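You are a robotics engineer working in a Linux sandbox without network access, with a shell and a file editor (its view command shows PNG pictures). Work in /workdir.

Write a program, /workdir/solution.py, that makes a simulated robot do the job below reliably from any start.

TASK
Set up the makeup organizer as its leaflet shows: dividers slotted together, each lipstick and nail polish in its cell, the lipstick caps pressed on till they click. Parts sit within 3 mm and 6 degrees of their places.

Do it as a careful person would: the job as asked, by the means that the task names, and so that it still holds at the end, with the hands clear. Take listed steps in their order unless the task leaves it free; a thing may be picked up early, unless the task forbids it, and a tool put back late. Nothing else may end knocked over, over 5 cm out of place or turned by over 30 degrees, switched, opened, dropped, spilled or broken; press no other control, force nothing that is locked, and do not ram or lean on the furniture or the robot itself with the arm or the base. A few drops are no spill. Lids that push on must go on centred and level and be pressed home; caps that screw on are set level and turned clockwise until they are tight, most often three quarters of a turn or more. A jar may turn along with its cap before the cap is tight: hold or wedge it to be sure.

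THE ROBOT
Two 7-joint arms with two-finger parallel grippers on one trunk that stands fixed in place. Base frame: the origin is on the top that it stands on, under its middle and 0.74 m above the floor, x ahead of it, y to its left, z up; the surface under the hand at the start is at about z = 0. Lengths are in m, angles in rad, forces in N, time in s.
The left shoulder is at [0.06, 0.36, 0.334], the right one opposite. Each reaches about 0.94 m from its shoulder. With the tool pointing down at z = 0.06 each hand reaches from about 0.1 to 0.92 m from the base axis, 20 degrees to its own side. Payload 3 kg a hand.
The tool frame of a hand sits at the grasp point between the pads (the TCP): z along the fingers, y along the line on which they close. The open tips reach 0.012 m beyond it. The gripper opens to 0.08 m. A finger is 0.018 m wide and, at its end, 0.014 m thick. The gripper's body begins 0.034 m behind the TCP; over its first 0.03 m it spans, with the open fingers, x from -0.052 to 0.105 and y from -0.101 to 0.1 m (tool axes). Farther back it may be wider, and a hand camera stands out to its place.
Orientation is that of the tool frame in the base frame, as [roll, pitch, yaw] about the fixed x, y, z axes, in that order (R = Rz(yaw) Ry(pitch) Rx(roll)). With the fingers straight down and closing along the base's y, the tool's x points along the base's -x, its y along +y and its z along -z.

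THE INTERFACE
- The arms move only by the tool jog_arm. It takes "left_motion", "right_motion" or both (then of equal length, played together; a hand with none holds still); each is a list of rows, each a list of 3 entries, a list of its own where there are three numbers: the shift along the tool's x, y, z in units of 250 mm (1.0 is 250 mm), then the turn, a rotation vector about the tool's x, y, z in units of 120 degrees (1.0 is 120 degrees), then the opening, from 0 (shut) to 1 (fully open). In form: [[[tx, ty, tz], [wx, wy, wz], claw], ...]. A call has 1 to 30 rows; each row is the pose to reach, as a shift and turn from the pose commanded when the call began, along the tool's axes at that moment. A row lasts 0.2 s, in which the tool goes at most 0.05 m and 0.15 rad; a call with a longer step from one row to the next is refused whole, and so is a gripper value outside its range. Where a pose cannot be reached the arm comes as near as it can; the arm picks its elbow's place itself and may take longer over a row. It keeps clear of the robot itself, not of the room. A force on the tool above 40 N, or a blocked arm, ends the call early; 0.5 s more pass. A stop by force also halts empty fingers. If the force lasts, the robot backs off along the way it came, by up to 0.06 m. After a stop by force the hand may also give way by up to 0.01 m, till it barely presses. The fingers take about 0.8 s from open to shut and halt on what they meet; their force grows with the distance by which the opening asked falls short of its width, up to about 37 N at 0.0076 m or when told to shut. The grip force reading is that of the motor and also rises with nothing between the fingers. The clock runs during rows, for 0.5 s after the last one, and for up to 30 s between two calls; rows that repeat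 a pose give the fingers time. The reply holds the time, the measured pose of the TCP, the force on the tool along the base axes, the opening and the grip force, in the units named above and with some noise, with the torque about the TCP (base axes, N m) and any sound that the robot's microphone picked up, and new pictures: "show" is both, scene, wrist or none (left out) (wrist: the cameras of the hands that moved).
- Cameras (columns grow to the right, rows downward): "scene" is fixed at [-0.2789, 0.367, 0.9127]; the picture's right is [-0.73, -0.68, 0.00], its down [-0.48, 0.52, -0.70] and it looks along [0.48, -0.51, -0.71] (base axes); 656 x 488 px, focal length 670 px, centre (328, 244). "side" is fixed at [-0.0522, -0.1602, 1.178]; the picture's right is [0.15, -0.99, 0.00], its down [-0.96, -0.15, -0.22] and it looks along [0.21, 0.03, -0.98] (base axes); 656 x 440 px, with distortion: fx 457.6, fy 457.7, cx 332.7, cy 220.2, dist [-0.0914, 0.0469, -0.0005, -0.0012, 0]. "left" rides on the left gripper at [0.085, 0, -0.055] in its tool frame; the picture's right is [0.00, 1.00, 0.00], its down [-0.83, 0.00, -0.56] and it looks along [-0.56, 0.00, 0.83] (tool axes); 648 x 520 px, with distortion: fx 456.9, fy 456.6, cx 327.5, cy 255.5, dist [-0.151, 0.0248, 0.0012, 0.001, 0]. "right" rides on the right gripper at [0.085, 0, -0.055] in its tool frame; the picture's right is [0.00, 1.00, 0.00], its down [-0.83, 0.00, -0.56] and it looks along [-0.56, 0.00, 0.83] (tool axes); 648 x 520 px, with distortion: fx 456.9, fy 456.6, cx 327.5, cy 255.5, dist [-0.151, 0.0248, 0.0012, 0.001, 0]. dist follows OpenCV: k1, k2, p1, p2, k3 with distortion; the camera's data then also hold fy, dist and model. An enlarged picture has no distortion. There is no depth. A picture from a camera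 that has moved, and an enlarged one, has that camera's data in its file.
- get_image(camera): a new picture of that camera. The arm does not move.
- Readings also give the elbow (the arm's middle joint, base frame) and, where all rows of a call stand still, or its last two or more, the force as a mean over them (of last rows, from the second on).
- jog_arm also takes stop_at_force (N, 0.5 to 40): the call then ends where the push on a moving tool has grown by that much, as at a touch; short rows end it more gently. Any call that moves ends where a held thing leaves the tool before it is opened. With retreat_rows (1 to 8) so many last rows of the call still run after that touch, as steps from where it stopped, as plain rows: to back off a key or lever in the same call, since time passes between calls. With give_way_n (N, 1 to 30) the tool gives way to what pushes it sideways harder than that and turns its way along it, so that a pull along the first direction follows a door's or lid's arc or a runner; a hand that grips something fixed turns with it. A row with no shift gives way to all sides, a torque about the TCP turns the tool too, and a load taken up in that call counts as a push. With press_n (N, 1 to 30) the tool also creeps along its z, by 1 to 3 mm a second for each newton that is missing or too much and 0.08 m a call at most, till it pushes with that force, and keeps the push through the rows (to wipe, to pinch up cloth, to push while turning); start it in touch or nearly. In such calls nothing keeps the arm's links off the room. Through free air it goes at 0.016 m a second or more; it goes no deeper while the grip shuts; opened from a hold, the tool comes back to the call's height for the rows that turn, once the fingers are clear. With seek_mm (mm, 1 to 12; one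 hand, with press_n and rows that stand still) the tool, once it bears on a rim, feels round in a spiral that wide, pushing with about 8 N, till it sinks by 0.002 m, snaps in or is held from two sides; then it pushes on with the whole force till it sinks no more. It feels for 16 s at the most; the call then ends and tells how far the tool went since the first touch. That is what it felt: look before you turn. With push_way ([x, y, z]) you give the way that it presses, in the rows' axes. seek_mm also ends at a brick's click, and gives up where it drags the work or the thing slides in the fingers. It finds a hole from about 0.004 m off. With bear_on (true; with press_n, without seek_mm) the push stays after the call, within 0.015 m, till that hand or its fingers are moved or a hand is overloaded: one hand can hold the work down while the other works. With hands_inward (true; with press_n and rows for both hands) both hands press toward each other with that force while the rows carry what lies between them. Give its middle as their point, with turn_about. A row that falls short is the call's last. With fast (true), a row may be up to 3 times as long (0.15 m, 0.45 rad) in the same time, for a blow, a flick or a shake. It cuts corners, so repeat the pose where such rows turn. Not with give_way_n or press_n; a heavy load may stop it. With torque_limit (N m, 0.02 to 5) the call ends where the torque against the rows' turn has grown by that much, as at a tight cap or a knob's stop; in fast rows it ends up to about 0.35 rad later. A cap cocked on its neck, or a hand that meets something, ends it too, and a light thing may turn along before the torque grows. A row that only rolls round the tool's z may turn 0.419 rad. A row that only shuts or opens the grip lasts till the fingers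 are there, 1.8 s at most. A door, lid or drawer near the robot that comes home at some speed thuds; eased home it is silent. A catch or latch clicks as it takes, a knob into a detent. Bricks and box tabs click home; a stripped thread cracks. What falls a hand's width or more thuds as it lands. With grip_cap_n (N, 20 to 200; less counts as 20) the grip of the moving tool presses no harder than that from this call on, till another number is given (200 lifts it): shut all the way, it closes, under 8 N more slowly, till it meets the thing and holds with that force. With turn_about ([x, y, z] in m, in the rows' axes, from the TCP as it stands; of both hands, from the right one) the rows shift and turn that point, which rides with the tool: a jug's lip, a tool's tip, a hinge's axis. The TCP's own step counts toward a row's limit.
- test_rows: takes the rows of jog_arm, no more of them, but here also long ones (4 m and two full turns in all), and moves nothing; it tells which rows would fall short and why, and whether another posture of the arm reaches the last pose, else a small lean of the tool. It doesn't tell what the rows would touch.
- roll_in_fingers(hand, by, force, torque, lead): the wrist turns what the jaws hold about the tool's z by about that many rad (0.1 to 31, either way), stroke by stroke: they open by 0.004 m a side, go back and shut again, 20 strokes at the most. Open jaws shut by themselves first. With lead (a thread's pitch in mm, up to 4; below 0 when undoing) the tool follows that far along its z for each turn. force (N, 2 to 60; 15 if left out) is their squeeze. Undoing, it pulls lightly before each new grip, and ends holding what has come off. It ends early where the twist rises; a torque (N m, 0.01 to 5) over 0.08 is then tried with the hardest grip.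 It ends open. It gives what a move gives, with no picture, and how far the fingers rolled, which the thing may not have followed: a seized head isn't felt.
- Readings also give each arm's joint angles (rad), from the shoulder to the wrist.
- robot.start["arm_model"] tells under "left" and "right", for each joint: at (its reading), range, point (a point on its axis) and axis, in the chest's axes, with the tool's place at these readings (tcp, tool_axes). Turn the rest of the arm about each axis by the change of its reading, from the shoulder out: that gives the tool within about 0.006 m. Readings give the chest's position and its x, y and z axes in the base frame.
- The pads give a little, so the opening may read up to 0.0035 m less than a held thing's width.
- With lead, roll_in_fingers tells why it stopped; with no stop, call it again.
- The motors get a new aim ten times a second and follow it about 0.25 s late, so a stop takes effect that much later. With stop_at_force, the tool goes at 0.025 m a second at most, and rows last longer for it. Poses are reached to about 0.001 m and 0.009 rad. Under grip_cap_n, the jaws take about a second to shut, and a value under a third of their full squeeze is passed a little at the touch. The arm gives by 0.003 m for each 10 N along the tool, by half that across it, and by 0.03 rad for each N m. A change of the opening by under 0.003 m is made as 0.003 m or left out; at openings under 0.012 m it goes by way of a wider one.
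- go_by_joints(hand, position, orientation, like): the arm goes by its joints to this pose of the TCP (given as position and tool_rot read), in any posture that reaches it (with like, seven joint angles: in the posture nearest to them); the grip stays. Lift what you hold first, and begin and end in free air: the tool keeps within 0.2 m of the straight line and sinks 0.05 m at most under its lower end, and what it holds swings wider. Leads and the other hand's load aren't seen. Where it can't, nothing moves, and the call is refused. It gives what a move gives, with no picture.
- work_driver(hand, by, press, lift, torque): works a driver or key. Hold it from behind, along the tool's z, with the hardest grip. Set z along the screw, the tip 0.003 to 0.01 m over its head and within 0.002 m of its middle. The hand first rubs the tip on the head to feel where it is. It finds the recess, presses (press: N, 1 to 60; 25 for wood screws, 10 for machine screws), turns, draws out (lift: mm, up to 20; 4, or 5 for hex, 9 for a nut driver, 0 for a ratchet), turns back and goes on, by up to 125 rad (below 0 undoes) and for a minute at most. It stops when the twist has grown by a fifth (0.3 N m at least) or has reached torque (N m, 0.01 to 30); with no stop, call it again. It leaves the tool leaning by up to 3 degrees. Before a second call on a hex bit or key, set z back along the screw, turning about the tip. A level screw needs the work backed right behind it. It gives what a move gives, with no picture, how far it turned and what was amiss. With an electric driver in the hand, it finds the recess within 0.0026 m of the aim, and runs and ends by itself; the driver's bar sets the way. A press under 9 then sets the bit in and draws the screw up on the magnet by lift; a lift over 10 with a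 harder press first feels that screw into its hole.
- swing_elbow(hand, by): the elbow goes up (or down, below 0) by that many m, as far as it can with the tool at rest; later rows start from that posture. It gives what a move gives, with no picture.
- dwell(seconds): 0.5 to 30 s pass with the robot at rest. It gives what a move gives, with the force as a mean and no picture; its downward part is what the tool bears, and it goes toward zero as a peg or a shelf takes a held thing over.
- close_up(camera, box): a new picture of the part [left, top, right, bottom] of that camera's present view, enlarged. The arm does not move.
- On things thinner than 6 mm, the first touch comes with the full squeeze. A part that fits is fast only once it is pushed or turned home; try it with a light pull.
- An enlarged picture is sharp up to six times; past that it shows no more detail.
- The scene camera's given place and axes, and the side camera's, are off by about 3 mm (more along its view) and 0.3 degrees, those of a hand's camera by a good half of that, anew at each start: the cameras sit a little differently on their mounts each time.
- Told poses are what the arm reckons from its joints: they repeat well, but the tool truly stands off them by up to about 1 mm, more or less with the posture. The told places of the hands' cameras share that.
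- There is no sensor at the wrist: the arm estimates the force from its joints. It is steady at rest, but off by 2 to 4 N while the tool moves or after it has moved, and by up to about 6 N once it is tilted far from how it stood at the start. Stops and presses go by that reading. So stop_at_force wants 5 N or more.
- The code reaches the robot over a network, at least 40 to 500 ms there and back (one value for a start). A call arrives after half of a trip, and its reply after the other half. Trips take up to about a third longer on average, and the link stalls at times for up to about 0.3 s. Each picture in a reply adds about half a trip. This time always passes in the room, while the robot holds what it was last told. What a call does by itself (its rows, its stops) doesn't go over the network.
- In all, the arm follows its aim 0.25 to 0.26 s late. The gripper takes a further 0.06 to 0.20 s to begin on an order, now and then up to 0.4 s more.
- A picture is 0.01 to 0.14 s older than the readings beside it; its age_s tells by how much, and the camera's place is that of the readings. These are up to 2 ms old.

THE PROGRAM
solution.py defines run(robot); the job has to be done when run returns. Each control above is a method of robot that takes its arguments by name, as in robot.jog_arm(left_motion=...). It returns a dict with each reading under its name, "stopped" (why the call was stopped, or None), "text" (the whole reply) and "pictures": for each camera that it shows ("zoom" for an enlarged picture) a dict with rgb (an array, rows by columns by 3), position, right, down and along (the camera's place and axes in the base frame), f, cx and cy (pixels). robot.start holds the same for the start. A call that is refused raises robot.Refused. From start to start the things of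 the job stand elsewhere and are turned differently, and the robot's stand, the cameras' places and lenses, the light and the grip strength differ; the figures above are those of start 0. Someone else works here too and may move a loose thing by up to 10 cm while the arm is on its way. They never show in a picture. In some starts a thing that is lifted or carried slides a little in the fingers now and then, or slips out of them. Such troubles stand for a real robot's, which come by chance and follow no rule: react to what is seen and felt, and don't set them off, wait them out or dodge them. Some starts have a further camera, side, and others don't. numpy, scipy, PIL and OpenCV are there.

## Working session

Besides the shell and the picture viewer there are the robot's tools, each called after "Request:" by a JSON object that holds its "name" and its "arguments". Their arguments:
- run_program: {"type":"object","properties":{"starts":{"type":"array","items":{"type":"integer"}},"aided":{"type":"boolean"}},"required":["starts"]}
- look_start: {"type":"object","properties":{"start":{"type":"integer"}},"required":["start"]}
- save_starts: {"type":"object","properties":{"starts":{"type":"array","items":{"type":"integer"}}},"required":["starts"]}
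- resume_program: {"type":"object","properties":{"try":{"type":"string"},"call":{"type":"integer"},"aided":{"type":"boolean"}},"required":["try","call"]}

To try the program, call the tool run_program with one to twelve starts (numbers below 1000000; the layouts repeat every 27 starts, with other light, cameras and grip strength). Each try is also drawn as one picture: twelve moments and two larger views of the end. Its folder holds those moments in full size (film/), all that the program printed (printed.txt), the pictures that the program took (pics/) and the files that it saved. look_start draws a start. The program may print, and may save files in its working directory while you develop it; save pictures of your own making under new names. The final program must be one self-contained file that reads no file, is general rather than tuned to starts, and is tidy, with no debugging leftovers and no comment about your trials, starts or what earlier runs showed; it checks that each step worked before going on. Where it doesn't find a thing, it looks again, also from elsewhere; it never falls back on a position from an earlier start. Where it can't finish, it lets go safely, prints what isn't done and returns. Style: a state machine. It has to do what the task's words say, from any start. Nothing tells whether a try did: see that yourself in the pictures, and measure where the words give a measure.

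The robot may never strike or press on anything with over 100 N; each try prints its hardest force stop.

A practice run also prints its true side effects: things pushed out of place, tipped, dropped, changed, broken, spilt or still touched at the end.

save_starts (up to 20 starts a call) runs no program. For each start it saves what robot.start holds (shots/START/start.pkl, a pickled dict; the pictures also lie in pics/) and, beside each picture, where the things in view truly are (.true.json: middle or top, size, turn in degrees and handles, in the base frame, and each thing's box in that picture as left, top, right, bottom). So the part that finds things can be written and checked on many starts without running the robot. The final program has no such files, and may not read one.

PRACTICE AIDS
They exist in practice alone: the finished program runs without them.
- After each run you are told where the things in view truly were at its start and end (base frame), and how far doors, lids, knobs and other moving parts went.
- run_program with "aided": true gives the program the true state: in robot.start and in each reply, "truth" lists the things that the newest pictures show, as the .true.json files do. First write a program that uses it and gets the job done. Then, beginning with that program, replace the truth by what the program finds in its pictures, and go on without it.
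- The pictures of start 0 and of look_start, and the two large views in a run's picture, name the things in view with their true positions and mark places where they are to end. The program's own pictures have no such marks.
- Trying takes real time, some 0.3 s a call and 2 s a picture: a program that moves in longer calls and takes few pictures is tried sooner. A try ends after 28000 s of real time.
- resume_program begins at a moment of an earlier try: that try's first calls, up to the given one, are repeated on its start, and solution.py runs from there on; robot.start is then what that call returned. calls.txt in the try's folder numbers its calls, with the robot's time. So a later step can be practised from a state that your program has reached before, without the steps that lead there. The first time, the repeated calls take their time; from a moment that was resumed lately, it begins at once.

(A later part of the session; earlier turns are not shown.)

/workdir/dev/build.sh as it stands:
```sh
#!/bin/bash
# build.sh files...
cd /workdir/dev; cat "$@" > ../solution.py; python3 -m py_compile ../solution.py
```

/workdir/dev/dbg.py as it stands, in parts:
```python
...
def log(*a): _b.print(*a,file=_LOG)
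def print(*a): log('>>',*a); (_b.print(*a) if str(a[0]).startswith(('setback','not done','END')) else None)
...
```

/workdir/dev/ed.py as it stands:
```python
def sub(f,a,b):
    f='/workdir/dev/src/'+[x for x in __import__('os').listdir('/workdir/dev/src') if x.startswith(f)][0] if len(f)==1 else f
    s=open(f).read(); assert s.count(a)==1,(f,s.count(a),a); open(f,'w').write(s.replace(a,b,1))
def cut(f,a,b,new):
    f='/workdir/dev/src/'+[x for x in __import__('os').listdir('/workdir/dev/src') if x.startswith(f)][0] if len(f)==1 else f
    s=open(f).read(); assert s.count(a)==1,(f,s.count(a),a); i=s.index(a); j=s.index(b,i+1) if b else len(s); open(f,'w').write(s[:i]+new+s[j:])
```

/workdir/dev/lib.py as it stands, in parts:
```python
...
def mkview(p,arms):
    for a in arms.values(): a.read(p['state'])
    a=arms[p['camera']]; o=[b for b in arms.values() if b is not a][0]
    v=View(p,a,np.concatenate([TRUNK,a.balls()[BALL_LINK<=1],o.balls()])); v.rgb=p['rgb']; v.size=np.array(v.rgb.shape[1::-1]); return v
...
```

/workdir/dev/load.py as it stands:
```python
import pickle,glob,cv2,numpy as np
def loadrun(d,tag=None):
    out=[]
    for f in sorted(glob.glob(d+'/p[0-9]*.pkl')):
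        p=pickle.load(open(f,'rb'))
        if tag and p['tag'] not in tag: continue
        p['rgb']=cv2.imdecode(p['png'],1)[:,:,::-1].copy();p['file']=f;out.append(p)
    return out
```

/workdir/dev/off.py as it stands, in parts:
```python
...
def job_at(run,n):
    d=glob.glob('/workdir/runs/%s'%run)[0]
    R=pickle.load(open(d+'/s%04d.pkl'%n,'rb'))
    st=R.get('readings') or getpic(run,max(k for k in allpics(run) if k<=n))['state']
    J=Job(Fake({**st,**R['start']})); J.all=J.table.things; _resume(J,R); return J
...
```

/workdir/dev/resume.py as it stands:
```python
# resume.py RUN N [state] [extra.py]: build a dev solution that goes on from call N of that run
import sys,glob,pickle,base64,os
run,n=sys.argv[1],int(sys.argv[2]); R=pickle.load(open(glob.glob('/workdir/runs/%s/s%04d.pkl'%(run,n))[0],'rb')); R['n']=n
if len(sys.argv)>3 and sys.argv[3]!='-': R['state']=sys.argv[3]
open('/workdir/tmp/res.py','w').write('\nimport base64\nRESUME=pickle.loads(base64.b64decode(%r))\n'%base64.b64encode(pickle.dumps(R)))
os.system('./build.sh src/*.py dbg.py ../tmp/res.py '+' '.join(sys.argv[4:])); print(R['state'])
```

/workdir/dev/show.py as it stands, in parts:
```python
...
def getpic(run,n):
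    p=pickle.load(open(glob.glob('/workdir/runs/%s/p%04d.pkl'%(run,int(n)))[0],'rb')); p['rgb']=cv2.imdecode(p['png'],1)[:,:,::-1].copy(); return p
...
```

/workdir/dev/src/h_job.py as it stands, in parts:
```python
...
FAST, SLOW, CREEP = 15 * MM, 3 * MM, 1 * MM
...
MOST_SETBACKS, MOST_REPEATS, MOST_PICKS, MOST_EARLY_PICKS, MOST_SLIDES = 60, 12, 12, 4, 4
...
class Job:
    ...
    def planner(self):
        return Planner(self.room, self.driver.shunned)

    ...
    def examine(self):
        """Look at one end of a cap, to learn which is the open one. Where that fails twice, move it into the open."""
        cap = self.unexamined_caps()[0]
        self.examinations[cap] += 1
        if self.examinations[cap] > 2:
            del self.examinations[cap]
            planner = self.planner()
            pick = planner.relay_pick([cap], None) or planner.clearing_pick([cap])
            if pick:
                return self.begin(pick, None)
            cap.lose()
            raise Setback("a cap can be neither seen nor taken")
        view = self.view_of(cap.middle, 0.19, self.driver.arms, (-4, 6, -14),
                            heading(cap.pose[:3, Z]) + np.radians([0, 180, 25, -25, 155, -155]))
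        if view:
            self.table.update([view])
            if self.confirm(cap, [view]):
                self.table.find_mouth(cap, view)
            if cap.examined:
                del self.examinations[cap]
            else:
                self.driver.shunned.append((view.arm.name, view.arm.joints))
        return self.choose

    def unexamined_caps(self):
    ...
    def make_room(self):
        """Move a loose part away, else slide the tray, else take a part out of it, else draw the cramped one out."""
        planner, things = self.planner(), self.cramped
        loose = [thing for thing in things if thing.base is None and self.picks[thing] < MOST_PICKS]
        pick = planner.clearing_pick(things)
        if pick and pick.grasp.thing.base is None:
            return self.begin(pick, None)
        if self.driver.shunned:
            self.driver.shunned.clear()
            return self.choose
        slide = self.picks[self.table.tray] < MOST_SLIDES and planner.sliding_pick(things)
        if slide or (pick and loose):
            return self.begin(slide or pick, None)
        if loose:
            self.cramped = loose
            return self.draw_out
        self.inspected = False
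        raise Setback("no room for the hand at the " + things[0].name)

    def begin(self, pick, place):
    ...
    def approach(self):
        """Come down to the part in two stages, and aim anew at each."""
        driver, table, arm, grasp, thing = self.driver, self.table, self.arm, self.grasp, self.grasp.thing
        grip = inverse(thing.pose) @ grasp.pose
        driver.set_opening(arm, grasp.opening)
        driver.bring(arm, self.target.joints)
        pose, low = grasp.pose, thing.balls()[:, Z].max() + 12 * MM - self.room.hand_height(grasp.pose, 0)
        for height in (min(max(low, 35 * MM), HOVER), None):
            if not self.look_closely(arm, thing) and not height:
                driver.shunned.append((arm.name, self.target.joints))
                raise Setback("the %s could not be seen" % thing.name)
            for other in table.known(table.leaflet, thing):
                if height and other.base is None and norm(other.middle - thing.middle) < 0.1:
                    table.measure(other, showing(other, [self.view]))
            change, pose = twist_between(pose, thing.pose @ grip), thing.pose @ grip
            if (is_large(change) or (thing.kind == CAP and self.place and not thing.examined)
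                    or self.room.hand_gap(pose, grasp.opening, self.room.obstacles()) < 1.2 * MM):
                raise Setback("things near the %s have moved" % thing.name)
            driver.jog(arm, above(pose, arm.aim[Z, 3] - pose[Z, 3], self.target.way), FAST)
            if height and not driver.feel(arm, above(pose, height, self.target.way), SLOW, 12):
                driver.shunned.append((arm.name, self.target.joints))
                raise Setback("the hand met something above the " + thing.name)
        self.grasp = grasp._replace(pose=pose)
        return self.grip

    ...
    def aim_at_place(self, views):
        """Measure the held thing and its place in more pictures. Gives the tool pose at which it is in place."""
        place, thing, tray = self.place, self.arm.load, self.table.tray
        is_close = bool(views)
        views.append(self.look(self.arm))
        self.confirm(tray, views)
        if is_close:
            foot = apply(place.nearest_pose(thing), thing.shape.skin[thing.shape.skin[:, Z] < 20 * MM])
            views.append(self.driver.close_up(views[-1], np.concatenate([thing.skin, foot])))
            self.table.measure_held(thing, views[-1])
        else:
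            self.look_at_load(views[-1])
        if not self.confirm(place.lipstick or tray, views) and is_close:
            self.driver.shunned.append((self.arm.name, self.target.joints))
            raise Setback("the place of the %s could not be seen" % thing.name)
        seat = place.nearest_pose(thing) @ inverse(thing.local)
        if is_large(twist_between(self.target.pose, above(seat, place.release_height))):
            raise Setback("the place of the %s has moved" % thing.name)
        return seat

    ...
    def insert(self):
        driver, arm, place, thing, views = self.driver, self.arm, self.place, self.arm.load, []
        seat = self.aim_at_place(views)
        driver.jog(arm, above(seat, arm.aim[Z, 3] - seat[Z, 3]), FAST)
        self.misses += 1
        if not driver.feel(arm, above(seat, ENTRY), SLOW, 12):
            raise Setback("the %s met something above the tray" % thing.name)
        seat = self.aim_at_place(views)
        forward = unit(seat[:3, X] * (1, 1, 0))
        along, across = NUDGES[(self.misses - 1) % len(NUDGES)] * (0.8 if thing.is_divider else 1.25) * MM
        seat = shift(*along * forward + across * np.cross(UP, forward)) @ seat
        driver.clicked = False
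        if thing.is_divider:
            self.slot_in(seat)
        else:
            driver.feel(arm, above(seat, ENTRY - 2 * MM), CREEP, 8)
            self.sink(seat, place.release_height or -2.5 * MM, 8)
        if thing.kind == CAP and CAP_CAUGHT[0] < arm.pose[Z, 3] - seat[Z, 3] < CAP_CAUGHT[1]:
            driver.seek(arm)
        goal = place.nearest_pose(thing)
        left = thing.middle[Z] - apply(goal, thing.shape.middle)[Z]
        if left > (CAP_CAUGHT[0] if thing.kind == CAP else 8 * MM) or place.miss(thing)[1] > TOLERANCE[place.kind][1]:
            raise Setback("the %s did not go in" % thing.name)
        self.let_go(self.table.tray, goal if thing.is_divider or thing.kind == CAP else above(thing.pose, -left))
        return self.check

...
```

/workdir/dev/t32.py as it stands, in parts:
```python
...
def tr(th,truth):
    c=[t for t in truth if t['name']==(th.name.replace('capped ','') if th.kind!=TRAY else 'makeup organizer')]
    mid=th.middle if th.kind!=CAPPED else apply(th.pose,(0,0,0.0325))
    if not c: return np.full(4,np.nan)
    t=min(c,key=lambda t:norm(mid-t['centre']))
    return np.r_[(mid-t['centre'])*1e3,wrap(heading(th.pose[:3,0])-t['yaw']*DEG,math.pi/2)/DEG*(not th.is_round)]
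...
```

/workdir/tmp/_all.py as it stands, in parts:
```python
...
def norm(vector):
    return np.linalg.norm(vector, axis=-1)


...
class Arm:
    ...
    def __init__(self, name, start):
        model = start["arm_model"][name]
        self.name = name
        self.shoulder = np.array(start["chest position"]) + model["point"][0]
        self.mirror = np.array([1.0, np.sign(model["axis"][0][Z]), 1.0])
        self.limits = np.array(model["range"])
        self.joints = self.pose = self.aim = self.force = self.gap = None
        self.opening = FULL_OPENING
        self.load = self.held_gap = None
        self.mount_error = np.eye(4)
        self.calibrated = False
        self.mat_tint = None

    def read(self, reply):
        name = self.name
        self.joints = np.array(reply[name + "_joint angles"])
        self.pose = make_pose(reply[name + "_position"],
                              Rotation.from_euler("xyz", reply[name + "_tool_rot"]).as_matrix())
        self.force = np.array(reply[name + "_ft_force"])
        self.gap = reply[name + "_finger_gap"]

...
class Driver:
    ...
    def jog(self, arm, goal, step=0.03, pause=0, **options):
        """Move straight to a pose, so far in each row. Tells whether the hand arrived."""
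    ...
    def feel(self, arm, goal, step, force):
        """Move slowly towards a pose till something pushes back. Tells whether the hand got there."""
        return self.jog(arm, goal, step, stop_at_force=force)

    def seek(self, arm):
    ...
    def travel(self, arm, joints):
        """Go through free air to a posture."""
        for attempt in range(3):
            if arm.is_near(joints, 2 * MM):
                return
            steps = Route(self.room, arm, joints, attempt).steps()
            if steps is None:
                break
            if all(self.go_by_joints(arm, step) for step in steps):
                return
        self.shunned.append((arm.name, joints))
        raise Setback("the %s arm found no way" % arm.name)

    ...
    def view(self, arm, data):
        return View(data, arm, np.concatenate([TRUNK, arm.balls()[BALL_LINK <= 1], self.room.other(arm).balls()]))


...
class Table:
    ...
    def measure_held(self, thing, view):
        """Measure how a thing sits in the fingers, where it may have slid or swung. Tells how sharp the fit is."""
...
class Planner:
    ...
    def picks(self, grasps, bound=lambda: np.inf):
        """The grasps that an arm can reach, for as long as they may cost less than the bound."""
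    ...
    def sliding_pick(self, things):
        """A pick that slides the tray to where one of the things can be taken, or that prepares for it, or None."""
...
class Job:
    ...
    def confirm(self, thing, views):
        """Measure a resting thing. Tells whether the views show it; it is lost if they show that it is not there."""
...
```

```bash
cd /workdir/dev; cat src/f_find.py
```

```text
# ---------------------------------------------------------------- finding the things

ON_TABLE = (4 * MM, 4 * MM, 0.6 * MM, 0.2 * DEG, 0.2 * DEG, 4 * DEG)
IN_TRAY = (0.45 * MM, 0.45 * MM, 0.3 * MM, 0.2 * DEG, 0.2 * DEG, 0.7 * DEG)
PROPPED = (1 * MM, 0.4 * MM, 1.5 * MM, 0.3 * DEG, 2 * DEG, 0.5 * DEG)
FALLEN = np.repeat([3 * MM, 5 * DEG], 3)
SEATED = (2 * MM, 2 * MM, 1 * MM, 0.2 * DEG, 0.2 * DEG, 2 * DEG)
UNCALIBRATED = np.repeat([5 * MM, 1 * DEG], 3)
CLEAR_LIKENESS, FAIR_LIKENESS, POOR_LIKENESS = 0.6, 0.33, 0.1
SHARP_FIT, FAIR_FIT, LEAST_FALLEN_FIT = 0.72, 0.42, 0.75
IN_HAND = (0.3 * MM, 0.4 * MM, 0.3 * MM, 0.3 * DEG, 0.25 * DEG)
SLID = (2.5 * MM, 0.4 * MM, 2.5 * MM, 0.3 * DEG, 0.3 * DEG)
SWUNG = (1 * MM, 0.4 * MM, 1 * MM, 0.3 * DEG, 1 * DEG)
LEAST_SLIDE = 2 * MM
# How a held thing may have moved: how unlikely that is, the slide down and across, and the swing.
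SLIPS = sorted((0.012 * (slide + abs(across)) + 0.006 * abs(swing), slide * MM, across * MM, swing * DEG)
               for slide in (0, 2.5, 5, 7.5, 10, 13, 16) for across in (0, -2.5, 2.5, -5, 5)
               for swing in (0, -3, 3, -6, 6, -10, 10, -15, 15, -20, 20) if abs(across) < 5 or not swing)
WORK_SPACE = ((-0.45, -0.85), (0.69, 0.9))
WALL_MARGIN = 10 * MM
RACK_SLOTS = [shift(y=y * MM, z=SEAT[RACK]) for y in (60, 20, -20, -60)]


def showing(thing, views):
    """The views that hold some of a thing, those with the most of it first."""
    counts = [view.shows(thing.skin[::7]).sum() for view in views]
    return [views[k] for k in np.argsort(counts, kind="stable")[::-1] if counts[k]]


class Table:
    """Everything on the table, kept up to date with the pictures."""

    def __init__(self):
        self.low, self.high = np.array(WORK_SPACE)
        self.leaflet, self.tray, self.rack = Thing(LEAFLET), Thing(TRAY), Thing(RACK)
        self.tray_shift = np.zeros(3)
        dividers = [Thing(LONG), Thing(SHORT), Thing(SHORT), Thing(SHORT)]
        for divider, slot in zip(dividers, RACK_SLOTS):
            divider.base, divider.local = self.rack, slot
        self.parts = dividers + [Thing(kind, None if kind == CAP else colour)
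                                 for kind in (POLISH, LIPSTICK, CAP) for colour in COLOURS]

    @property
    def things(self):
        return [self.leaflet, self.tray, self.rack] + self.parts

    def known(self, *but):
        return [thing for thing in self.things if thing.pose is not None and thing not in but]

    def lost(self):
        return [thing for thing in self.things if thing.local is None]

    def riders(self, base):
        return [thing for thing in self.parts if thing.base is base]

    def strays(self):
        """The parts that are seen to first: loose dividers, and whatever has fallen onto the tray."""
        return [part for part in self.parts if part.base is None and (
            part.is_divider or self.tray.distance(part.skin * (1, 1, 0) + 0.01 * UP).min() == 0)]

    def inside(self, points):
        """How far points are from the edge of the work space."""
        return np.minimum(points[..., :2] - self.low, self.high - points[..., :2]).min(-1)

    def find_wall(self, views):
        """Let the work space reach as far ahead as the mat does, which ends at the wall."""
        xs, ys = np.arange(0.55, 0.9, 2 * MM), np.arange(-0.75, 0.5, 0.02)
        points, votes = np.array([(x, y, 0) for x in xs for y in ys]), 0
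        for view in views:
            bare = view.shows(points) & (cast_all(self.known(), view.eye, unit(points - view.eye))[1] == MAT)
            votes += (bare * (view.share(MAT, view.project(points)) - 0.5)).reshape(len(xs), -1).sum(1)
        if np.sum(votes) and np.cumsum(votes).max() > 50:
            self.high[X] = xs[np.cumsum(votes).argmax()] - WALL_MARGIN

    def update(self, views):
        """Check all that is believed against new views, and look for what has been moved or has come into view."""
        unseen = [thing for thing in self.known() if thing.base is None and not self.review(thing, views)]
        for thing in self.lost():
            if thing.last_seen is None or thing.kind in SEAT:
                self.find(thing, views)
        for thing in unseen:
            if thing in self.parts:
                self.find_moved(thing, views)

    def review(self, thing, views):
        """Follow a thing that is not quite where it was, or give it up for lost. Tells whether it was seen.

        Only views from above count, since walls that are seen from low down take on the colour of the mat.
        """
        views = [view for view in showing(thing, views) if unit(view.eye - thing.middle)[Z] > 0.3]
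        likeness, sights = judge(thing, views, self.known(thing))
        if sights < 0.4:
            return sights > 0.1 and likeness > FAIR_LIKENESS
        if likeness < FAIR_LIKENESS:
            believed = thing.pose
            better, sights = self.settle(thing, views, 8 * MM)
            if better < max(FAIR_LIKENESS, likeness + 0.15) or sights < 0.4:
                thing.pose = believed
                if likeness < POOR_LIKENESS and thing is not self.leaflet:
                    thing.lose()
        return thing.pose is not None

    def measure(self, thing, views):
        """Measure a thing that rests near its believed pose. Tells the share of its edges that were found."""
        thing.level()
        start, others, best = thing.pose, self.known(thing), (0.0, 0.0, thing.pose)
        if thing.base is self.tray and views:
            support = fit_edges(thing, views, others, IN_TRAY, reach=1 * MM)
            thing.pose = thing.pose if thing.is_round else start
            best = (support + 0.15, support, thing.pose)
            if thing.is_divider or support > (0.62 if thing.is_round else 0.5):
                return support
        reach = max(2.5 * MM, 0.04 * thing.shape.radius)
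        for x, y in ((0, 0), (0, 1), (0, -1), (1, 0), (-1, 0)) if views else ():
            thing.pose = shift(*rot(Z, heading(start[:3, X])) @ (x * reach, y * reach, 0)) @ start
            support = fit_edges(thing, views, others, ON_TABLE, reach=reach)
            best = max(best, (support - 0.04 * abs(x + y), support, thing.pose), key=lambda fit: fit[0])
            if best[0] > SHARP_FIT:
                break
        _, support, thing.pose = best
        return support

    def measure_held(self, thing, view):
        """Measure how a thing sits in the fingers, where it may have slid or swung. Tells how sharp the fit is."""
        tool, others, hold = thing.base.pose, self.known(thing), thing.hold
        frame = tool @ turn(Y, math.atan2(hold[X, Z], hold[Z, Z]))
        down = -tool[Z, :3] * (1, 0, 1)
        hangs = thing.stands and thing.kind in (LIPSTICK, POLISH)

        def fit(start, spread, reach):
            thing.local = start
            spin = (0.4 if thing.is_divider else 2) * DEG
            return fit_edges(thing, [view], others, (*spread, spin), frame, reach), thing.local

        support, steady = fit(hold, IN_HAND, 1 * MM)
        best = (support + 0.08, support, steady)
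        support, local = fit(steady, SLID, 1 * MM)
        if norm((local - hold)[::2, 3]) > LEAST_SLIDE and support > best[1] - 0.03 and not thing.is_divider:
            best = (support, support, local)
        for doubt, slide, across, swing in SLIPS if thing.is_divider or best[1] < SHARP_FIT else ():
            if best[0] < 0.88 - doubt and not (hangs and swing):
                move = shift(*down * slide + np.cross(down, (0, across, 0))) @ turn(Y, swing)
                support, local = fit(move @ hold, SWUNG if swing or thing.is_divider else SLID, 1.5 * MM)
                best = max(best, (support - doubt, support, local), key=lambda option: option[0])
        _, support, thing.local = best
        if thing.local is not steady:
            thing.hold = thing.local
        return support

    def measure_seating(self, divider, seat, views):
        """Find from side views how high each end of a divider stands over its seat. Tells how sharp the fit is."""
        others, half = self.known(divider), divider.shape.bounds[1, X]
        divider.pose = seat
        support = fit_edges(divider, views, others, IN_TRAY, reach=1 * MM)
        best = (support + 0.1, support, seat)
        for first, second in itertools.product(np.arange(0, 29, 4) * MM, repeat=2):
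            if best[0] > 0.85:
                break
            divider.pose = seat @ shift(z=(first + second) / 2) @ turn(Y, math.asin((first - second) / (2 * half)))
            support = fit_edges(divider, views, others, PROPPED, divider.pose, 1.5 * MM)
            best = max(best, (support, support, divider.pose), key=lambda fit: fit[0])
        _, support, divider.pose = best
        return support

    def find_mouth(self, cap, view):
        """Turn a cap's pose the right way round: its open end is a dark disc in a bright ring."""
        length = cap.shape.bounds[1, Z]
        facing = unit(view.eye - cap.middle) @ cap.pose[:3, Z]
        rings = apply(cap.pose @ shift(z=length * (facing > 0)),
                      np.multiply.outer((2 * MM, 4 * MM, 6 * MM, 10.3 * MM), rot(Z, CIRCLE)[..., X]))
        ways = rings[-1] - view.eye
        in_sight = view.shows(rings[-1]) & (cast_all(self.known(cap), view.eye, unit(ways))[0] > norm(ways) - 3 * MM)
        if abs(facing) > 0.35 and in_sight.mean() > 0.8:
            light = sample(view.tones, view.project(rings))[..., 0] ** 2
            if (np.median(light[:-1]) < 0.62 * np.median(light[-1])) == (facing > 0):
                cap.pose = cap.pose @ shift(z=length) @ turn(Y, math.pi)
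            cap.examined = True

    def find_front(self, holder, views):
        """Turn the pose of the tray or the rack the right way round, by its label, its slots and what is in it."""
        riders = self.riders(holder)
        whole, others, fits = holder.with_riders(riders), self.known(holder, *riders), []
        for pose in holder.spun((0, 180)):
            fits.append([0, pose])
            for view in showing(holder, views):
                whole.pose = pose
                fits[-1][0] += fit_edges(whole, [view], others, UNCALIBRATED, reach=5 * MM)
        holder.pose = max(fits, key=lambda fit: fit[0])[1]

    def settle(self, thing, views, reach):
        """Measure a thing that may be some way from its believed pose, and judge the result."""
        others = self.known(thing)
        spins = [0] if thing.is_round and thing.stands else [0, -4, 4, -8, 8]
        match_colours(thing, views[:3], others, thing.spun(spins), shift_grid(reach, 4))
        self.measure(thing, views)
        return judge(thing, views, others)

    def find(self, thing, views):
        if thing is self.leaflet:
            return self.find_leaflet(views)
        whole = thing.with_riders(self.riders(thing)) if self.riders(thing) else thing
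        thing.pose = self.search(whole, thing.resting_poses(), views, self.patches(thing, views), FAIR_LIKENESS)
        if thing.pose is not None and thing.kind in SEAT:
            if thing.last_seen is None or self.parts[0].base is thing is self.rack:
                self.find_front(thing, views)
            else:
                thing.pose = max(thing.spun((0, 180)), key=lambda pose: pose[:3, X] @ thing.last_seen[:3, X])
        thing.examined = False
        return thing.pose is not None

    def find_moved(self, thing, views):
        """Look for a part near where it is believed to be or was last seen."""
        believed = thing.pose
        thing.last_seen = thing.last_seen if believed is None else believed
        middle = apply(thing.last_seen, thing.shape.middle)
        patches = [patch for patch in self.patches(thing, views) if norm(patch[0] - middle) < 0.13]
        thing.pose = None
        found = self.search(thing, thing.resting_poses(), views, patches, 0.5)
        thing.pose = believed if found is None else found
        thing.examined &= found is None

    def find_fallen(self, thing, views, near, seats):
        """Look for a part near a point in views from several sides.

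        It may lie in any way, also on other things but not through them, or stand: on the mat or in one of the seats.
        """
        others, middle = self.known(), shift(*thing.shape.middle)
        balls = np.concatenate([other.balls() for other in others])

        def fit(pose, is_seat=False):
            thing.pose = pose
            support = fit_edges(thing, views, others, SEATED if is_seat else FALLEN, reach=3 * MM)
            likeness, sights = judge(thing, views, others)
            odds = 0.15 if is_seat else -0.3 * (thing.gap_to(thing.pose, balls) < -6.5 * MM)
            is_known = any(other.name == thing.name and norm(other.middle - thing.middle) < 12 * MM for other in others)
            return (support + likeness / 2 + odds) * (sights > 0.5 and not is_known), thing.pose

        def best():
            return max(fits, key=lambda option: option[0])

        fits = [fit(pose) for pose in likely_poses(thing, views, others, near)[:12]]
        if fits and thing.is_divider:
            fits += [fit(best()[1] @ middle @ turn(axis, math.pi) @ inverse(middle)) for axis in (X, Y, Z)]
        if fits:
            pose = best()[1]
            spot = shift(*(pose @ middle)[:2, 3])
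            seats = seats + [spot @ thing.set_down(turn(Z, heading(pose[:3, X])))]
        fits += [fit(seat, True) for seat in seats]
        thing.pose = best()[1] if fits and best()[0] > LEAST_FALLEN_FIT else None
        thing.examined = False
        if thing.pose is not None:
            thing.level()

    def find_leaflet(self, views):
        leaflet = self.leaflet
        leaflet.pose = shift(0.5, 0, 0) @ turn(Y, 30 * DEG)
        for reach, count, turns in ((0.3, 12, (-10, 0, 10)), (0.03, 5, range(-9, 10, 3)), (0.006, 3, (-1, 0, 1))):
            match_colours(leaflet, views, [], leaflet.spun(turns), shift_grid(reach, count), 25)
        fit_edges(leaflet, views, [], ON_TABLE, reach=8 * MM)
        likeness, sights = judge(leaflet, views, [])
        if likeness < FAIR_LIKENESS or sights < 0.3:
            leaflet.pose = None
        return leaflet.pose is not None

    def patches(self, thing, views):
        """Places on the mat with a thing's colour and no known thing to account for it, the widest first."""
        material, stride, found = thing.shape.materials[0], 3, []
        alike = [other for other in self.known() if other.kind in (LEAFLET, RACK, LONG, SHORT)
                 or material in other.shape.materials or material == DARK_WOOD
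                 or (material == WOOD and other is not self.tray)]
        for view in views:
            coloured = view.shares[material][::stride, ::stride] > 128
            mask = np.zeros(coloured.shape, np.uint8)
            rows, columns = np.nonzero(coloured & view.region_for(thing)[::stride, ::stride])
            pixels = np.column_stack([columns, rows]) * stride
            for offset in ((0, 0), (4, 4), (-4, -4), (4, -4), (-4, 4)):
                pixels = pixels[cast_all(alike, view.eye, view.rays(pixels + offset))[1] == MAT]
            mask[pixels[:, 1] // stride, pixels[:, 0] // stride] = 1
            mask = cv2.morphologyEx(mask, cv2.MORPH_CLOSE, np.ones((3, 3)))
            _, _, stats, centres = cv2.connectedComponentsWithStats(mask)
            places = view.at_height(centres[1:] * stride, min(thing.shape.middle[Z], 0.025))
            areas = stats[1:, cv2.CC_STAT_AREA] * (stride * view.pixel_size(places)) ** 2
            found += [(area, place, view) for area, place in zip(areas / thing.shape.radius ** 2, places)
                      if 0.04 < area < 8 and self.inside(place) > 0]
        return [patch[1:] for patch in sorted(found, key=lambda patch: -patch[0])]

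    def search(self, thing, poses, views, patches, least):
        """The pose near one of the patches at which the thing agrees best with the views, or None."""
        others, radius = self.known(), thing.shape.radius
        best = (least, None)
        for place, view in patches[:5]:
            seeing = [view] + [other for other in views if other is not view and other.shows(place)[0]]
            match_colours(thing, seeing[:2], others, [shift(*place[:2]) @ pose for pose in poses],
                          shift_grid(0.55 * radius, 6), 25 if radius < 0.06 else 41)
            likeness, sights = self.settle(thing, seeing, 0.12 * radius)
            if likeness > best[0] and sights > 0.55:
                best = (likeness, thing.pose)
                if likeness > CLEAR_LIKENESS:
                    break
        thing.pose = None
        return best[1]


MOUNT_SPREAD = np.repeat([2 * MM, 0.3 * DEG], 3)
POSTURE_SPREAD = np.repeat([0.35 * MM, 0.06 * DEG], 3)


def calibrate(arm, views, table):
    """Work out from views of the tray how a camera sits on its hand. Tells how far the views disagree."""
    tray, others = table.tray, table.known(table.tray)
    tray.level()
    for reach in (5 * MM, 2 * MM):
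        start, frame = tray.pose, shift(*tray.middle)
        weights = np.concatenate([MOUNT_SPREAD, (0.01, 0.01, 0.4 * MM, 0.1 * DEG, 0.1 * DEG, 5 * DEG)]) ** -2
        normal, push = np.diag(weights), -weights * np.r_[twist_between(np.eye(4), arm.mount_error), np.zeros(6)]
        sightings = []
        for view in views:
            tray.pose = start
            if fit_edges(tray, [view], others, UNCALIBRATED, reach=reach) > 0.4:
                seen = twist_between(frame, tray.pose @ inverse(start) @ frame)
                weight = np.linalg.inv(tray.covariance + np.diag(POSTURE_SPREAD ** 2))
                slope = np.hstack([-adjoint(inverse(frame) @ view.pose), np.eye(6)])
                normal, push = normal + slope.T @ weight @ slope, push + slope.T @ weight @ seen
                sightings.append((slope, seen))
        errors = np.linalg.solve(normal, push)
        arm.mount_error = arm.mount_error @ twist_pose(errors[:6])
        tray.pose = frame @ twist_pose(errors[6:]) @ inverse(frame) @ start
    if len(sightings) < max(4, len(views) - 1):
        return np.inf
    return max(norm((slope @ errors - seen)[:2]) for slope, seen in sightings)
```

```bash
cd /workdir/dev; cat off.py; sed -n 1,14p lib.py; cat t32.py | head -24
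```

```text
from t20 import *
from show import _load
_d=open('/workdir/dev/dbg.py').read(); exec(_d[_d.index('def _resume'):_d.index('_mh=Table')])
class Fake:
    Refused=KeyError
    def __init__(s,st): s.start={**START,**st}
def job_at(run,n):
    d=glob.glob('/workdir/runs/%s'%run)[0]
    R=pickle.load(open(d+'/s%04d.pkl'%n,'rb'))
    st=R.get('readings') or getpic(run,max(k for k in allpics(run) if k<=n))['state']
    J=Job(Fake({**st,**R['start']})); J.all=J.table.things; _resume(J,R); return J
def topview(J,f='/workdir/tmp/m.png',extra=()):
    im=np.full((1000,900,3),255,np.uint8); px=lambda p:(int(450-p[1]*1000*0.55+-100),int(900-p[0]*1000*1.1))
    px=lambda p:(int(380-p[1]*600),int(800-p[0]*600))
    for b in TRUNK: cv2.circle(im,px(b),int(b[3]*600),(200,200,200),1)
    for a in J.driver.arms:
        for b in a.balls(): cv2.circle(im,px(b),int(b[3]*600),(230,200,200),1)
    for t in J.table.known():
        for p in t.skin: cv2.circle(im,px(p),1,(0,0,0),-1)
    cv2.imwrite(f,im)
import glob,os,pickle,time
_src=''.join(open(f).read() for f in sorted(glob.glob(os.path.dirname(os.path.abspath(__file__))+'/src/*.py')))
open('/workdir/tmp/_all.py','w').write(_src)
exec(compile(_src,'/workdir/tmp/_all.py','exec'))
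from load import loadrun; from mont import mont
np.set_printoptions(precision=3, suppress=True, linewidth=200)
ALLT=pickle.load(open('/workdir/dev/allt.pkl','rb'))
START=pickle.load(open('/workdir/shots/0/start.pkl','rb'))
def mkarms(): return {n:Arm(n,START) for n in('left','right')}
def mkview(p,arms):
    for a in arms.values(): a.read(p['state'])
    a=arms[p['camera']]; o=[b for b in arms.values() if b is not a][0]
    v=View(p,a,np.concatenate([TRUNK,a.balls()[BALL_LINK<=1],o.balls()])); v.rgb=p['rgb']; v.size=np.array(v.rgb.shape[1::-1]); return v
def truth_things(T):
from off import *
def tr(th,truth):
    c=[t for t in truth if t['name']==(th.name.replace('capped ','') if th.kind!=TRAY else 'makeup organizer')]
    mid=th.middle if th.kind!=CAPPED else apply(th.pose,(0,0,0.0325))
    if not c: return np.full(4,np.nan)
    t=min(c,key=lambda t:norm(mid-t['centre']))
    return np.r_[(mid-t['centre'])*1e3,wrap(heading(th.pose[:3,0])-t['yaw']*DEG,math.pi/2)/DEG*(not th.is_round)]
def replay(run,n,show=False):
    J=job_at(run,n); T=J.table; arms={a.name:a for a in J.driver.arms}; ims=[]
    ks=[k for k in allpics(run) if k>n][:6]; res={}
    for g in (ks[:3],ks[3:]):
        ps=[getpic(run,k) for k in g]; views=[mkview(p,arms) for p in ps]; truth=ps[0]['truth']
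        J.confirm(T.tray,views[:1]); J.confirm(T.tray,views); e0=tr(T.tray,truth)
        for part in T.riders(T.tray):
            b=part.local; s=T.measure(part,showing(part,views[1:]))
            pl=min((pl for pl in J.places if part in pl.parts),key=lambda pl:pl.miss(part)[0])
            res.setdefault(part,[]).append('s=%.2f e%s m%s'%(s,(tr(part,truth)-e0).round(1),(np.array(pl.miss(part))/(MM,DEG)).round(1)))
        ims+=[overlay(v,T.known(T.leaflet),box=(0,0,648,520),k=1) for v in views[1:]]
    print(run,n)
    for p,r in res.items(): print('  ',p.name.ljust(22),*r) if not p.is_divider else print(r[0][:6],r[1][:6],end=' ')
    if show: mont(ims,'/workdir/tmp/m.png',2,1,['']*4)
if __name__=='__main__':
    for a in sys.argv[1:]: replay(a.split(':')[0],int(a.split(':')[1]),True)
```

```bash
cd /workdir/dev; cat > t63.py <<'E'
from t32 import *
import re, multiprocessing as mp
def cases():
    for f in sorted(glob.glob('/workdir/runs/0[34]*/log.txt')):
        txt=open(f).read()
        if 'vs truth' not in txt: continue
        for m in re.finditer(r'INSERT #(\d+) \S+ lipstick cap (\w+) tilt (\d+)',txt):
            run=f.split('/')[-2]
            if int(m[3])>=50 and os.path.exists('/workdir/runs/%s/p%04d.pkl'%(run,int(m[1])+6)) and os.path.exists('/workdir/runs/%s/p%04d.pkl'%(run,int(m[1])+5)): yield run,int(m[1])
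def one(a):
    run,n=a; out=[]
    for var in 'BC':
        J=job_at(run,n); T=J.table; arms={a.name:a for a in J.driver.arms}; lip=J.place.lipstick
        ps=[getpic(run,n+k) for k in (1,5,6)]; views=[]
        try:
            e0=None
            for k,p in enumerate(ps):
                views.append(mkview(p,arms))
                if k<2: J.confirm(T.tray,views)
            T.measure_held(J.arm.load,views[-1])
            e0=tr(lip,ps[1]['truth'])
            ok=J.confirm(lip,views if var=='B' else views[1:])
            out.append(norm(tr(lip,ps[1]['truth'])[:2]) if ok else -1)
        except Setback as e: out.append(-2)
    return run,n,norm(e0[:2]) if e0 is not None else -3,*out
if __name__=='__main__':
    cs=list(cases()); print(len(cs))
    with mp.Pool(2) as P: R=P.map(one,cs)
    a=np.array([r[2:] for r in R]); print(np.nanmedian(a,0),np.nanmax(a,0),np.nanmin(a,0))
    for r in R:
        if max(r[2:])>2 or min(r[2:])<0: print(r[0],r[1],np.round(r[2:],1))
E
export OMP_NUM_THREADS=1; time ./py t63.py
```

```text
96
[0.767 0.722 0.727] [5.009 3.477 4.079] [0.065 0.042 0.06 ]
031_start130 449 [2.  1.6 1.6]
037_start214 632 [5.  3.5 4.1]
038_start227 542 [2.1 1.2 1.2]
043_start268 746 [2.5 1.2 1.2]
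real	1m21.977s
user	2m32.220s
sys	0m1.985s
```

```bash
cd /workdir/dev; cat > /tmp/e.py <<'E'
from ed import *
sub('h','''        if not self.confirm(place.lipstick or tray, views) and is_close:
            self.driver.shunned.append((self.arm.name, self.target.joints))
''','''        if is_close and not self.confirm(place.lipstick or tray, views):
            self.driver.shun(self.arm)
''')
sub('h','''            else:
                self.driver.shunned.append((view.arm.name, view.arm.joints))
''','''            else:
                self.driver.shun(view.arm)
''')
sub('h','''        self.driver.shunned.append((view.arm.name, view.arm.joints))
''','''        self.driver.shun(view.arm)
''')
f='/workdir/dev/src/h_job.py'; s=open(f).read()
s=s.replace('driver.shunned.append((arm.name, self.target.joints))','driver.shun(arm)'); open(f,'w').write(s)
sub('h','''ENTRY), SLOW, 12):
            raise''','''ENTRY), SLOW, 12):
            driver.shun(arm)
            raise''')
sub('h','''        if self.driver.shunned:
            self.driver.shunned.clear()
            return self.choose
        slide = self.picks[self.table.tray] < MOST_SLIDES and planner.sliding_pick(things)
        if slide or (pick and loose):
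            return self.begin(slide or pick, None)
''','''        slide = self.picks[self.table.tray] < MOST_SLIDES and planner.sliding_pick(things)
        if slide:
            return self.begin(slide, None)
        if self.driver.shunned:
            self.driver.shunned.clear()
            return self.choose
        if pick and loose:
            return self.begin(pick, None)
''')
sub('c','''        return self.jog(arm, goal, step, stop_at_force=force)
''','''        arrived = self.jog(arm, goal, step, stop_at_force=force)
        if "out of reach" in self.reply["text"]:
            self.shun(arm)
        return arrived

    def shun(self, arm):
        """From now on, keep the arm away from the posture that it was last sent to."""
        if all(joints is not arm.posture for _, joints in self.shunned):
            self.shunned.append((arm.name, arm.posture))
''')
sub('c','''        for attempt in range(3):
''','''        arm.posture = joints
        for attempt in range(3):
''')
sub('c','''        self.shunned.append((arm.name, joints))
''','''        self.shun(arm)
''')
sub('b','self.joints = self.pose = self.aim =','self.joints = self.posture = self.pose = self.aim =')
E
./py /tmp/e.py; grep -n "shun" src/*.py
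```

```text
src/b_arm.py:232:    def best_posture(self, arm, poses, other_joints=PARKED, shun=()):
src/b_arm.py:257:        shun = [bad for name, bad in shun if name == arm.name]
src/b_arm.py:258:        failures = sum(norm(twist_between(arm.tool_at(bad), poses[0]) * np.repeat([1, 0.1], 3)) < 0.03 for bad in shun)
src/b_arm.py:260:        for bad in shun:
src/c_drive.py:17:        self.shunned = []
src/c_drive.py:61:            self.shun(arm)
src/c_drive.py:64:    def shun(self, arm):
src/c_drive.py:66:        if all(joints is not arm.posture for _, joints in self.shunned):
src/c_drive.py:67:            self.shunned.append((arm.name, arm.posture))
src/c_drive.py:89:        self.shun(arm)
src/g_plan.py:150:    def __init__(self, room, shunned):
src/g_plan.py:151:        self.room, self.table, self.shunned = room, room.table, shunned
src/g_plan.py:160:            self.reaches[key] = self.room.best_posture(arm, poses, shun=self.shunned) if is_free else None
src/g_plan.py:310:                found = room.best_posture(pick.reach.arm, poses, shun=self.shunned)
src/h_job.py:50:        return Planner(self.room, self.driver.shunned)
src/h_job.py:64:                    found = self.room.best_posture(arm, [pose], shun=self.driver.shunned)
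src/h_job.py:154:                self.driver.shun(view.arm)
src/h_job.py:238:        if self.driver.shunned:
src/h_job.py:239:            self.driver.shunned.clear()
src/h_job.py:288:                driver.shun(arm)
src/h_job.py:299:                driver.shun(arm)
src/h_job.py:307:            driver.shun(arm)
src/h_job.py:375:            self.driver.shun(self.arm)
src/h_job.py:397:            driver.shun(arm)
src/h_job.py:467:        self.driver.shun(view.arm)
src/h_job.py:480:            driver.shunned.clear()
```

```bash
cd /workdir/dev; cat exp16.py; python3 resume.py 043_start241 252 - exp16.py
```

```text
LIMIT=14
carry
```

Request:
{"name": "resume_program", "arguments": {"try": "043_start241", "call": 252, "aided": true}}

```text
start 241: the program ran to its end; ended at 2051 s after 844 calls; force stops 0; side effects: none; picture: runs/044_start241/film.png
truly, at the start (base frame, m): makeup organizer middle [0.155, -0.125, 0.017], turned 116.0 degrees; long divider middle [0.492, 0.249, 0.022], turned -85.0 degrees; short divider middle [0.452, 0.246, 0.022], turned -85.0 degrees; short divider middle [0.412, 0.243, 0.022], turned -85.0 degrees; short divider middle [0.372, 0.239, 0.022], turned -85.0 degrees; red lipstick middle [0.465, -0.146, 0.033], turned 121.0 degrees; red nail polish middle [0.373, -0.043, 0.036], turned 6.0 degrees; pink lipstick middle [0.311, -0.052, 0.033], turned -36.0 degrees; pink nail polish middle [0.386, -0.112, 0.036], turned -118.0 degrees; orange lipstick middle [0.452, -0.227, 0.033], turned 58.0 degrees; orange nail polish middle [0.303, -0.19, 0.036], turned 106.0 degrees; purple lipstick middle [0.453, -0.042, 0.033], turned 86.0 degrees; purple nail polish middle [0.367, -0.404, 0.036], turned 30.0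 degrees; lipstick cap middle [0.191, 0.057, 0.012], turned -36.0 degrees; lipstick cap middle [0.531, -0.371, 0.012], turned 123.0 degrees; lipstick cap middle [0.173, -0.302, 0.012], turned -31.0 degrees
truly, at the end (base frame, m): makeup organizer middle [0.121, -0.175, 0.017], turned 115.0 degrees; long divider middle [0.124, -0.174, 0.024], turned 115.0 degrees; short divider middle [0.121, -0.175, 0.024], turned -154.0 degrees; short divider middle [0.139, -0.211, 0.024], turned -154.0 degrees; short divider middle [0.104, -0.139, 0.024], turned -155.0 degrees; red lipstick middle [0.166, -0.221, 0.043], turned 42.0 degrees; red nail polish middle [0.134, -0.236, 0.046], turned 25.0 degrees; pink lipstick middle [0.149, -0.183, 0.043], turned 136.0 degrees; pink nail polish middle [0.116, -0.201, 0.046], turned -66.0 degrees; orange lipstick middle [0.131, -0.148, 0.043], turned -6.0 degrees; orange nail polish middle [0.098, -0.163, 0.046], turned 115.0 degrees; purple lipstick middle [0.113, -0.113, 0.043], turned 98.0 degrees; purple nail polish middle [0.081, -0.13, 0.046], turned -64.0 degrees; lipstick cap middle [0.166, -0.221, 0.063], turned -3.0 degrees; lipstick cap middle [0.131, -0.148, 0.063], turned 100.0 degrees; lipstick cap middle [0.149, -0.183, 0.063], turned 111.0 degrees
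setback: the short divider met something above the tray
setback: the short divider met something above the tray
setback: the short divider met something above the tray
setback: the short divider met something above the tray
setback: the short divider met something above the tray
setback: the short divider met something above the tray
setback: the hand met something on its way to the lipstick cap
setback: the hand met something on its way to the lipstick cap
END t=2051 real=1482 setbacks=8
```

```bash
cd /workdir/dev; ./sm 044; grep -B1 "met something on its way" /workdir/runs/044_start241/log.txt | cut -c1-260
```

```text
== 044_start241 !!short met something above the tray x3|SD280 short L25|slip(3.4,2.4,-6.60); #289 short L12|slip(-1.4,2.2,-6.20)|SD306 short L12; #315 short L25|!!short met something above the tray x3|SD356 short L25; #365 short R38; #411 tray L0; #431 short L12; #468 red lip L12; #499 pink lip L12; #530 orange lip L0; #562 purple lip L12; #622 cap L38; #673 cap R52|!!hand met something on its way to the cap; #689 cap R52|!!hand met something on its way to the cap; #701 cap R52; #758 cap R25|SD781 cap R25; #790 cap R46; #843 cap L46|SD862 cap L46; #871 cap L38; #922 red pol L25; #954 pink pol L12|slip(0.7,-1.6,0.48); #985 orange pol L0; #1018 purple pol L12|slip(6.0,8.0,0.08)|SD1036 purple pol L12; #1045 purple pol L12|END t=2051 real=1482 setbacks=8
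    #687 1210.1 jog r p[183.9 -308.8 20.5] F[-0.3, -2.5, -1.8] gap 41.4/0 right hand out of reach, approached as far as the arm can: row 17 (row 17: the arm would meet the robot's body; short by 0.004 m and 0.0 rad) | head pan, tilt: [-0.187, 1.129]
>> setback: the hand met something on its way to the lipstick cap
--
    #699 1238.0 jog r p[183.7 -308.1 19.7] F[-0.5, -1.8, -1.3] gap 41.4/0 right hand out of reach, approached as far as the arm can: row 17 (row 17: the arm would meet the robot's body; short by 0.004 m and 0.0 rad) | head pan, tilt: [-0.187, 1.129]
>> setback: the hand met something on its way to the lipstick cap
```

```bash
cd /workdir/dev; ./build.sh src/*.py; awk 'length>120' ../solution.py; python3 - <<'E'
import re,collections,ast
s=open('/workdir/solution.py').read(); t=ast.parse(s)
c=collections.Counter(re.findall(r'[A-Za-z_]\w*',s))
names=set()
for n in ast.walk(t):
    if isinstance(n,(ast.FunctionDef,ast.ClassDef)): names.add(n.name)
    if isinstance(n,ast.Name) and isinstance(n.ctx,ast.Store): names.add(n.id)
    if isinstance(n,ast.Attribute) and isinstance(n.ctx,ast.Store): names.add(n.attr)
    if isinstance(n,ast.alias): names.add((n.asname or n.name).split('.')[0])
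print([n for n in names if c[n]<2])
for f in ast.walk(t):
    if isinstance(f,ast.FunctionDef):
        st={n.id for n in ast.walk(f) if isinstance(n,ast.Name) and isinstance(n.ctx,ast.Store)}|{a.arg for a in f.args.args}
        ld={n.id for n in ast.walk(f) if isinstance(n,ast.Name) and isinstance(n.ctx,ast.Load)}
        u=st-ld-{'_','self'}
        if u: print(f.name,u)
E
grep -n "open(\|pickle\|truth\|import \|print(" ../solution.py; wc ../solution.py; cp ../solution.py ../tmp/solution_045.py; rm -rf ../tmp/src_045; cp -r src ../tmp/src_045; df -h /workdir | tail -1
```

```text
[]
5:import collections
6:import contextlib
7:import functools
8:import itertools
9:import math
11:import cv2
12:import numpy as np
13:from scipy.spatial.transform import Rotation
2126:                print("setback:", setback)
2645:                print("not done:", place.name)
  2649  16260 135273 ../solution.py
/dev/vda        252G   16G   66G  20% /
```

```bash
cd /workdir/dev; grep -hn '#\|"""' src/a_geom.py src/d_things.py src/e_see.py | cut -c1-150; cat ends.py; head -12 meas.py
```

```text
1:"""Set up the makeup organizer: dividers, lipsticks, caps, nail polishes.
4:"""
23:    """A step did not work; the job looks again and decides anew."""
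26:# ---------------------------------------------------------------- geometry
29:    """Rotation matrices about a coordinate axis, for one angle or an array of them."""
63:    """The pose for a shift and a rotation vector, given as six numbers."""
68:    """The shift and rotation vector from one pose to another, in the axes of the first."""
74:    """The matrix that takes a small twist from a pose's own axes to those in which the pose is given."""
84:    """Poses along a straight move, without its start."""
3:# ---------------------------------------------------------------- the things and their shapes
14:    """A box between these bounds with edges of this radius, in mm. The edges of a vague one are not measured."""
24:    """The stretches between -end and end that slots of this width leave."""
30:    """Boxes and upright cylinders in a thing's own frame, whose origin is in the middle of its foot."""
56:        """Points scattered all over the surface, with their outward normals and their materials."""
68:        """The height of the shape's lowest point over its origin when it is turned so."""
74:        """How far each ray goes till it meets the shape, the solid that it meets, and the axis of that face."""
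92:        """Points on the edges and outlines that an eye might see, their directions, and the shifts that round them."""
124:    """The label is on the front wall, at -y."""
137:    """The shapes of the things. A bevel is a step between two solids."""
164:    """A thing of the job, and where it is believed to be.
168:    """
223:        """The thing's pose, turned about the vertical through its middle."""
228:        """The thing's poses over the origin in all its turns: resting as it last did, or else as it usually does."""
239:        """Take the last traces of tilt and height out of the pose of a thing that nearly rests on its base."""
252:        """A stand-in that has the shape of this thing together with those that sit square on it."""
262:        """How far points are from the thing's bounding box."""
279:        """For unit rays in the base frame: the distance to the thing, its material there and the face's axis."""
291:    """What each ray meets first: the distance, the material and a number for the face."""
3:# ---------------------------------------------------------------- pictures
5:# The hue in degrees, the saturation and the brightness of each material, all against the green mat.
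17:# A finger's tip and its root: from and to where they reach out from the pad and along the tool, and half their width.
26:    """The values of an image at pixels; beyond its edges they are zero."""
35:    """A picture from a hand's camera.
39:    """
59:        """The mat's colour in this picture. A camera learns it from the table just in front of the robot."""
69:        """For each material, from 0 to 255, whether a pixel has its colour."""
83:        """Which pixels lie within the convex hull of the mat and show nothing of the robot."""
93:        """The pixels in which to look for a thing. Only a cap may roll off the mat."""
160:    """The edges of a thing that a view shows, each with how the picture changes across it."""
198:        """How far each point lies along its normal with the thing at another pose, in pixels."""
202:        """For each point, the way to the edge near it and how much that edge counts."""
209:        """For each point, from 0 to 1, whether the picture has an edge right there."""
214:    """Move a thing till its edges lie on those in the views, and tell the share of them that do.
218:    """
250:    """How much better a view's colours agree with a thing than with what lies behind it."""
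273:        """For each shift of the thing, the evidence for it and the most that there could be."""
291:    """How well the views agree with a thing, from -1 to 1, and how many whole sights of it they add up to."""
309:    """Put a thing at the best of these poses, each tried with all the shifts."""
319:    """Where a view shows colours that the known things do not account for, and where it shows just those things."""
336:        """Points in space at which something of this material might be."""
344:        """For each set of surface points, how well it agrees with the view."""
352:    """The poses near a point that best account for the colours in the views, however the thing is tilted."""
# ends.py PREFIX: the last inspection picture of each try, cut to the tray
import sys,glob,json,cv2,numpy as np,os
tiles=[]
for d in sorted(glob.glob('/workdir/runs/%s*'%sys.argv[1])):
    fs=sorted(glob.glob(d+'/pics/*.png'),key=lambda f:int(os.path.basename(f).split('_')[0]))
    z=[f for f in fs if 'zoom' in f][-2:]
    im=np.hstack([cv2.resize(cv2.imread(f),(320,256),interpolation=cv2.INTER_AREA) for f in z])
    cv2.putText(im,d.split('start')[-1],(4,20),0,0.7,(0,255,255),2); tiles.append(im)
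while len(tiles)%2: tiles.append(0*tiles[0])
rows=[np.hstack(tiles[k:k+2]) for k in range(0,len(tiles),2)]
cv2.imwrite('/workdir/tmp/m.png',np.vstack(rows))
# rows: start; tray x y yaw; long; 3 shorts (x y yaw); then per colour lipstick x y, polish x y yaw   (mm, degrees)
import sys,numpy as np
for line in open(sys.argv[1]):
    v=[float(x) for x in line.split()]; s=int(v[0]); T=np.array(v[1:3]); a=v[3]; r=np.radians(a)
    R=np.array([[np.cos(r),-np.sin(r)],[np.sin(r),np.cos(r)]]); loc=lambda p:(np.array(p)-T)@R
    w=lambda d,p:abs((d+p/2)%p-p/2); e=[];t=[]
    e.append(('long',np.linalg.norm(loc(v[4:6])-(0,-4)))); t.append(w(v[6]-a,180))
    for k in range(3):
        p=loc(v[7+3*k:9+3*k]); e.append(('short',np.linalg.norm(p-(round(p[0]/40)*40,0)))); t.append(w(v[9+3*k]-a-90,360))
    for k,x in enumerate((-60,-20,20,60)):
        u=v[16+5*k:21+5*k]; e+= [('lip%d'%k,np.linalg.norm(loc(u[:2])-(x,-20))),('pol%d'%k,np.linalg.norm(loc(u[2:4])-(x,16)))]; t.append(w(u[4]-a,90))
    n,m=max(e,key=lambda x:x[1]); print(s,'worst %.1f mm (%s), %.0f deg'%(m,n,max(t)))
```

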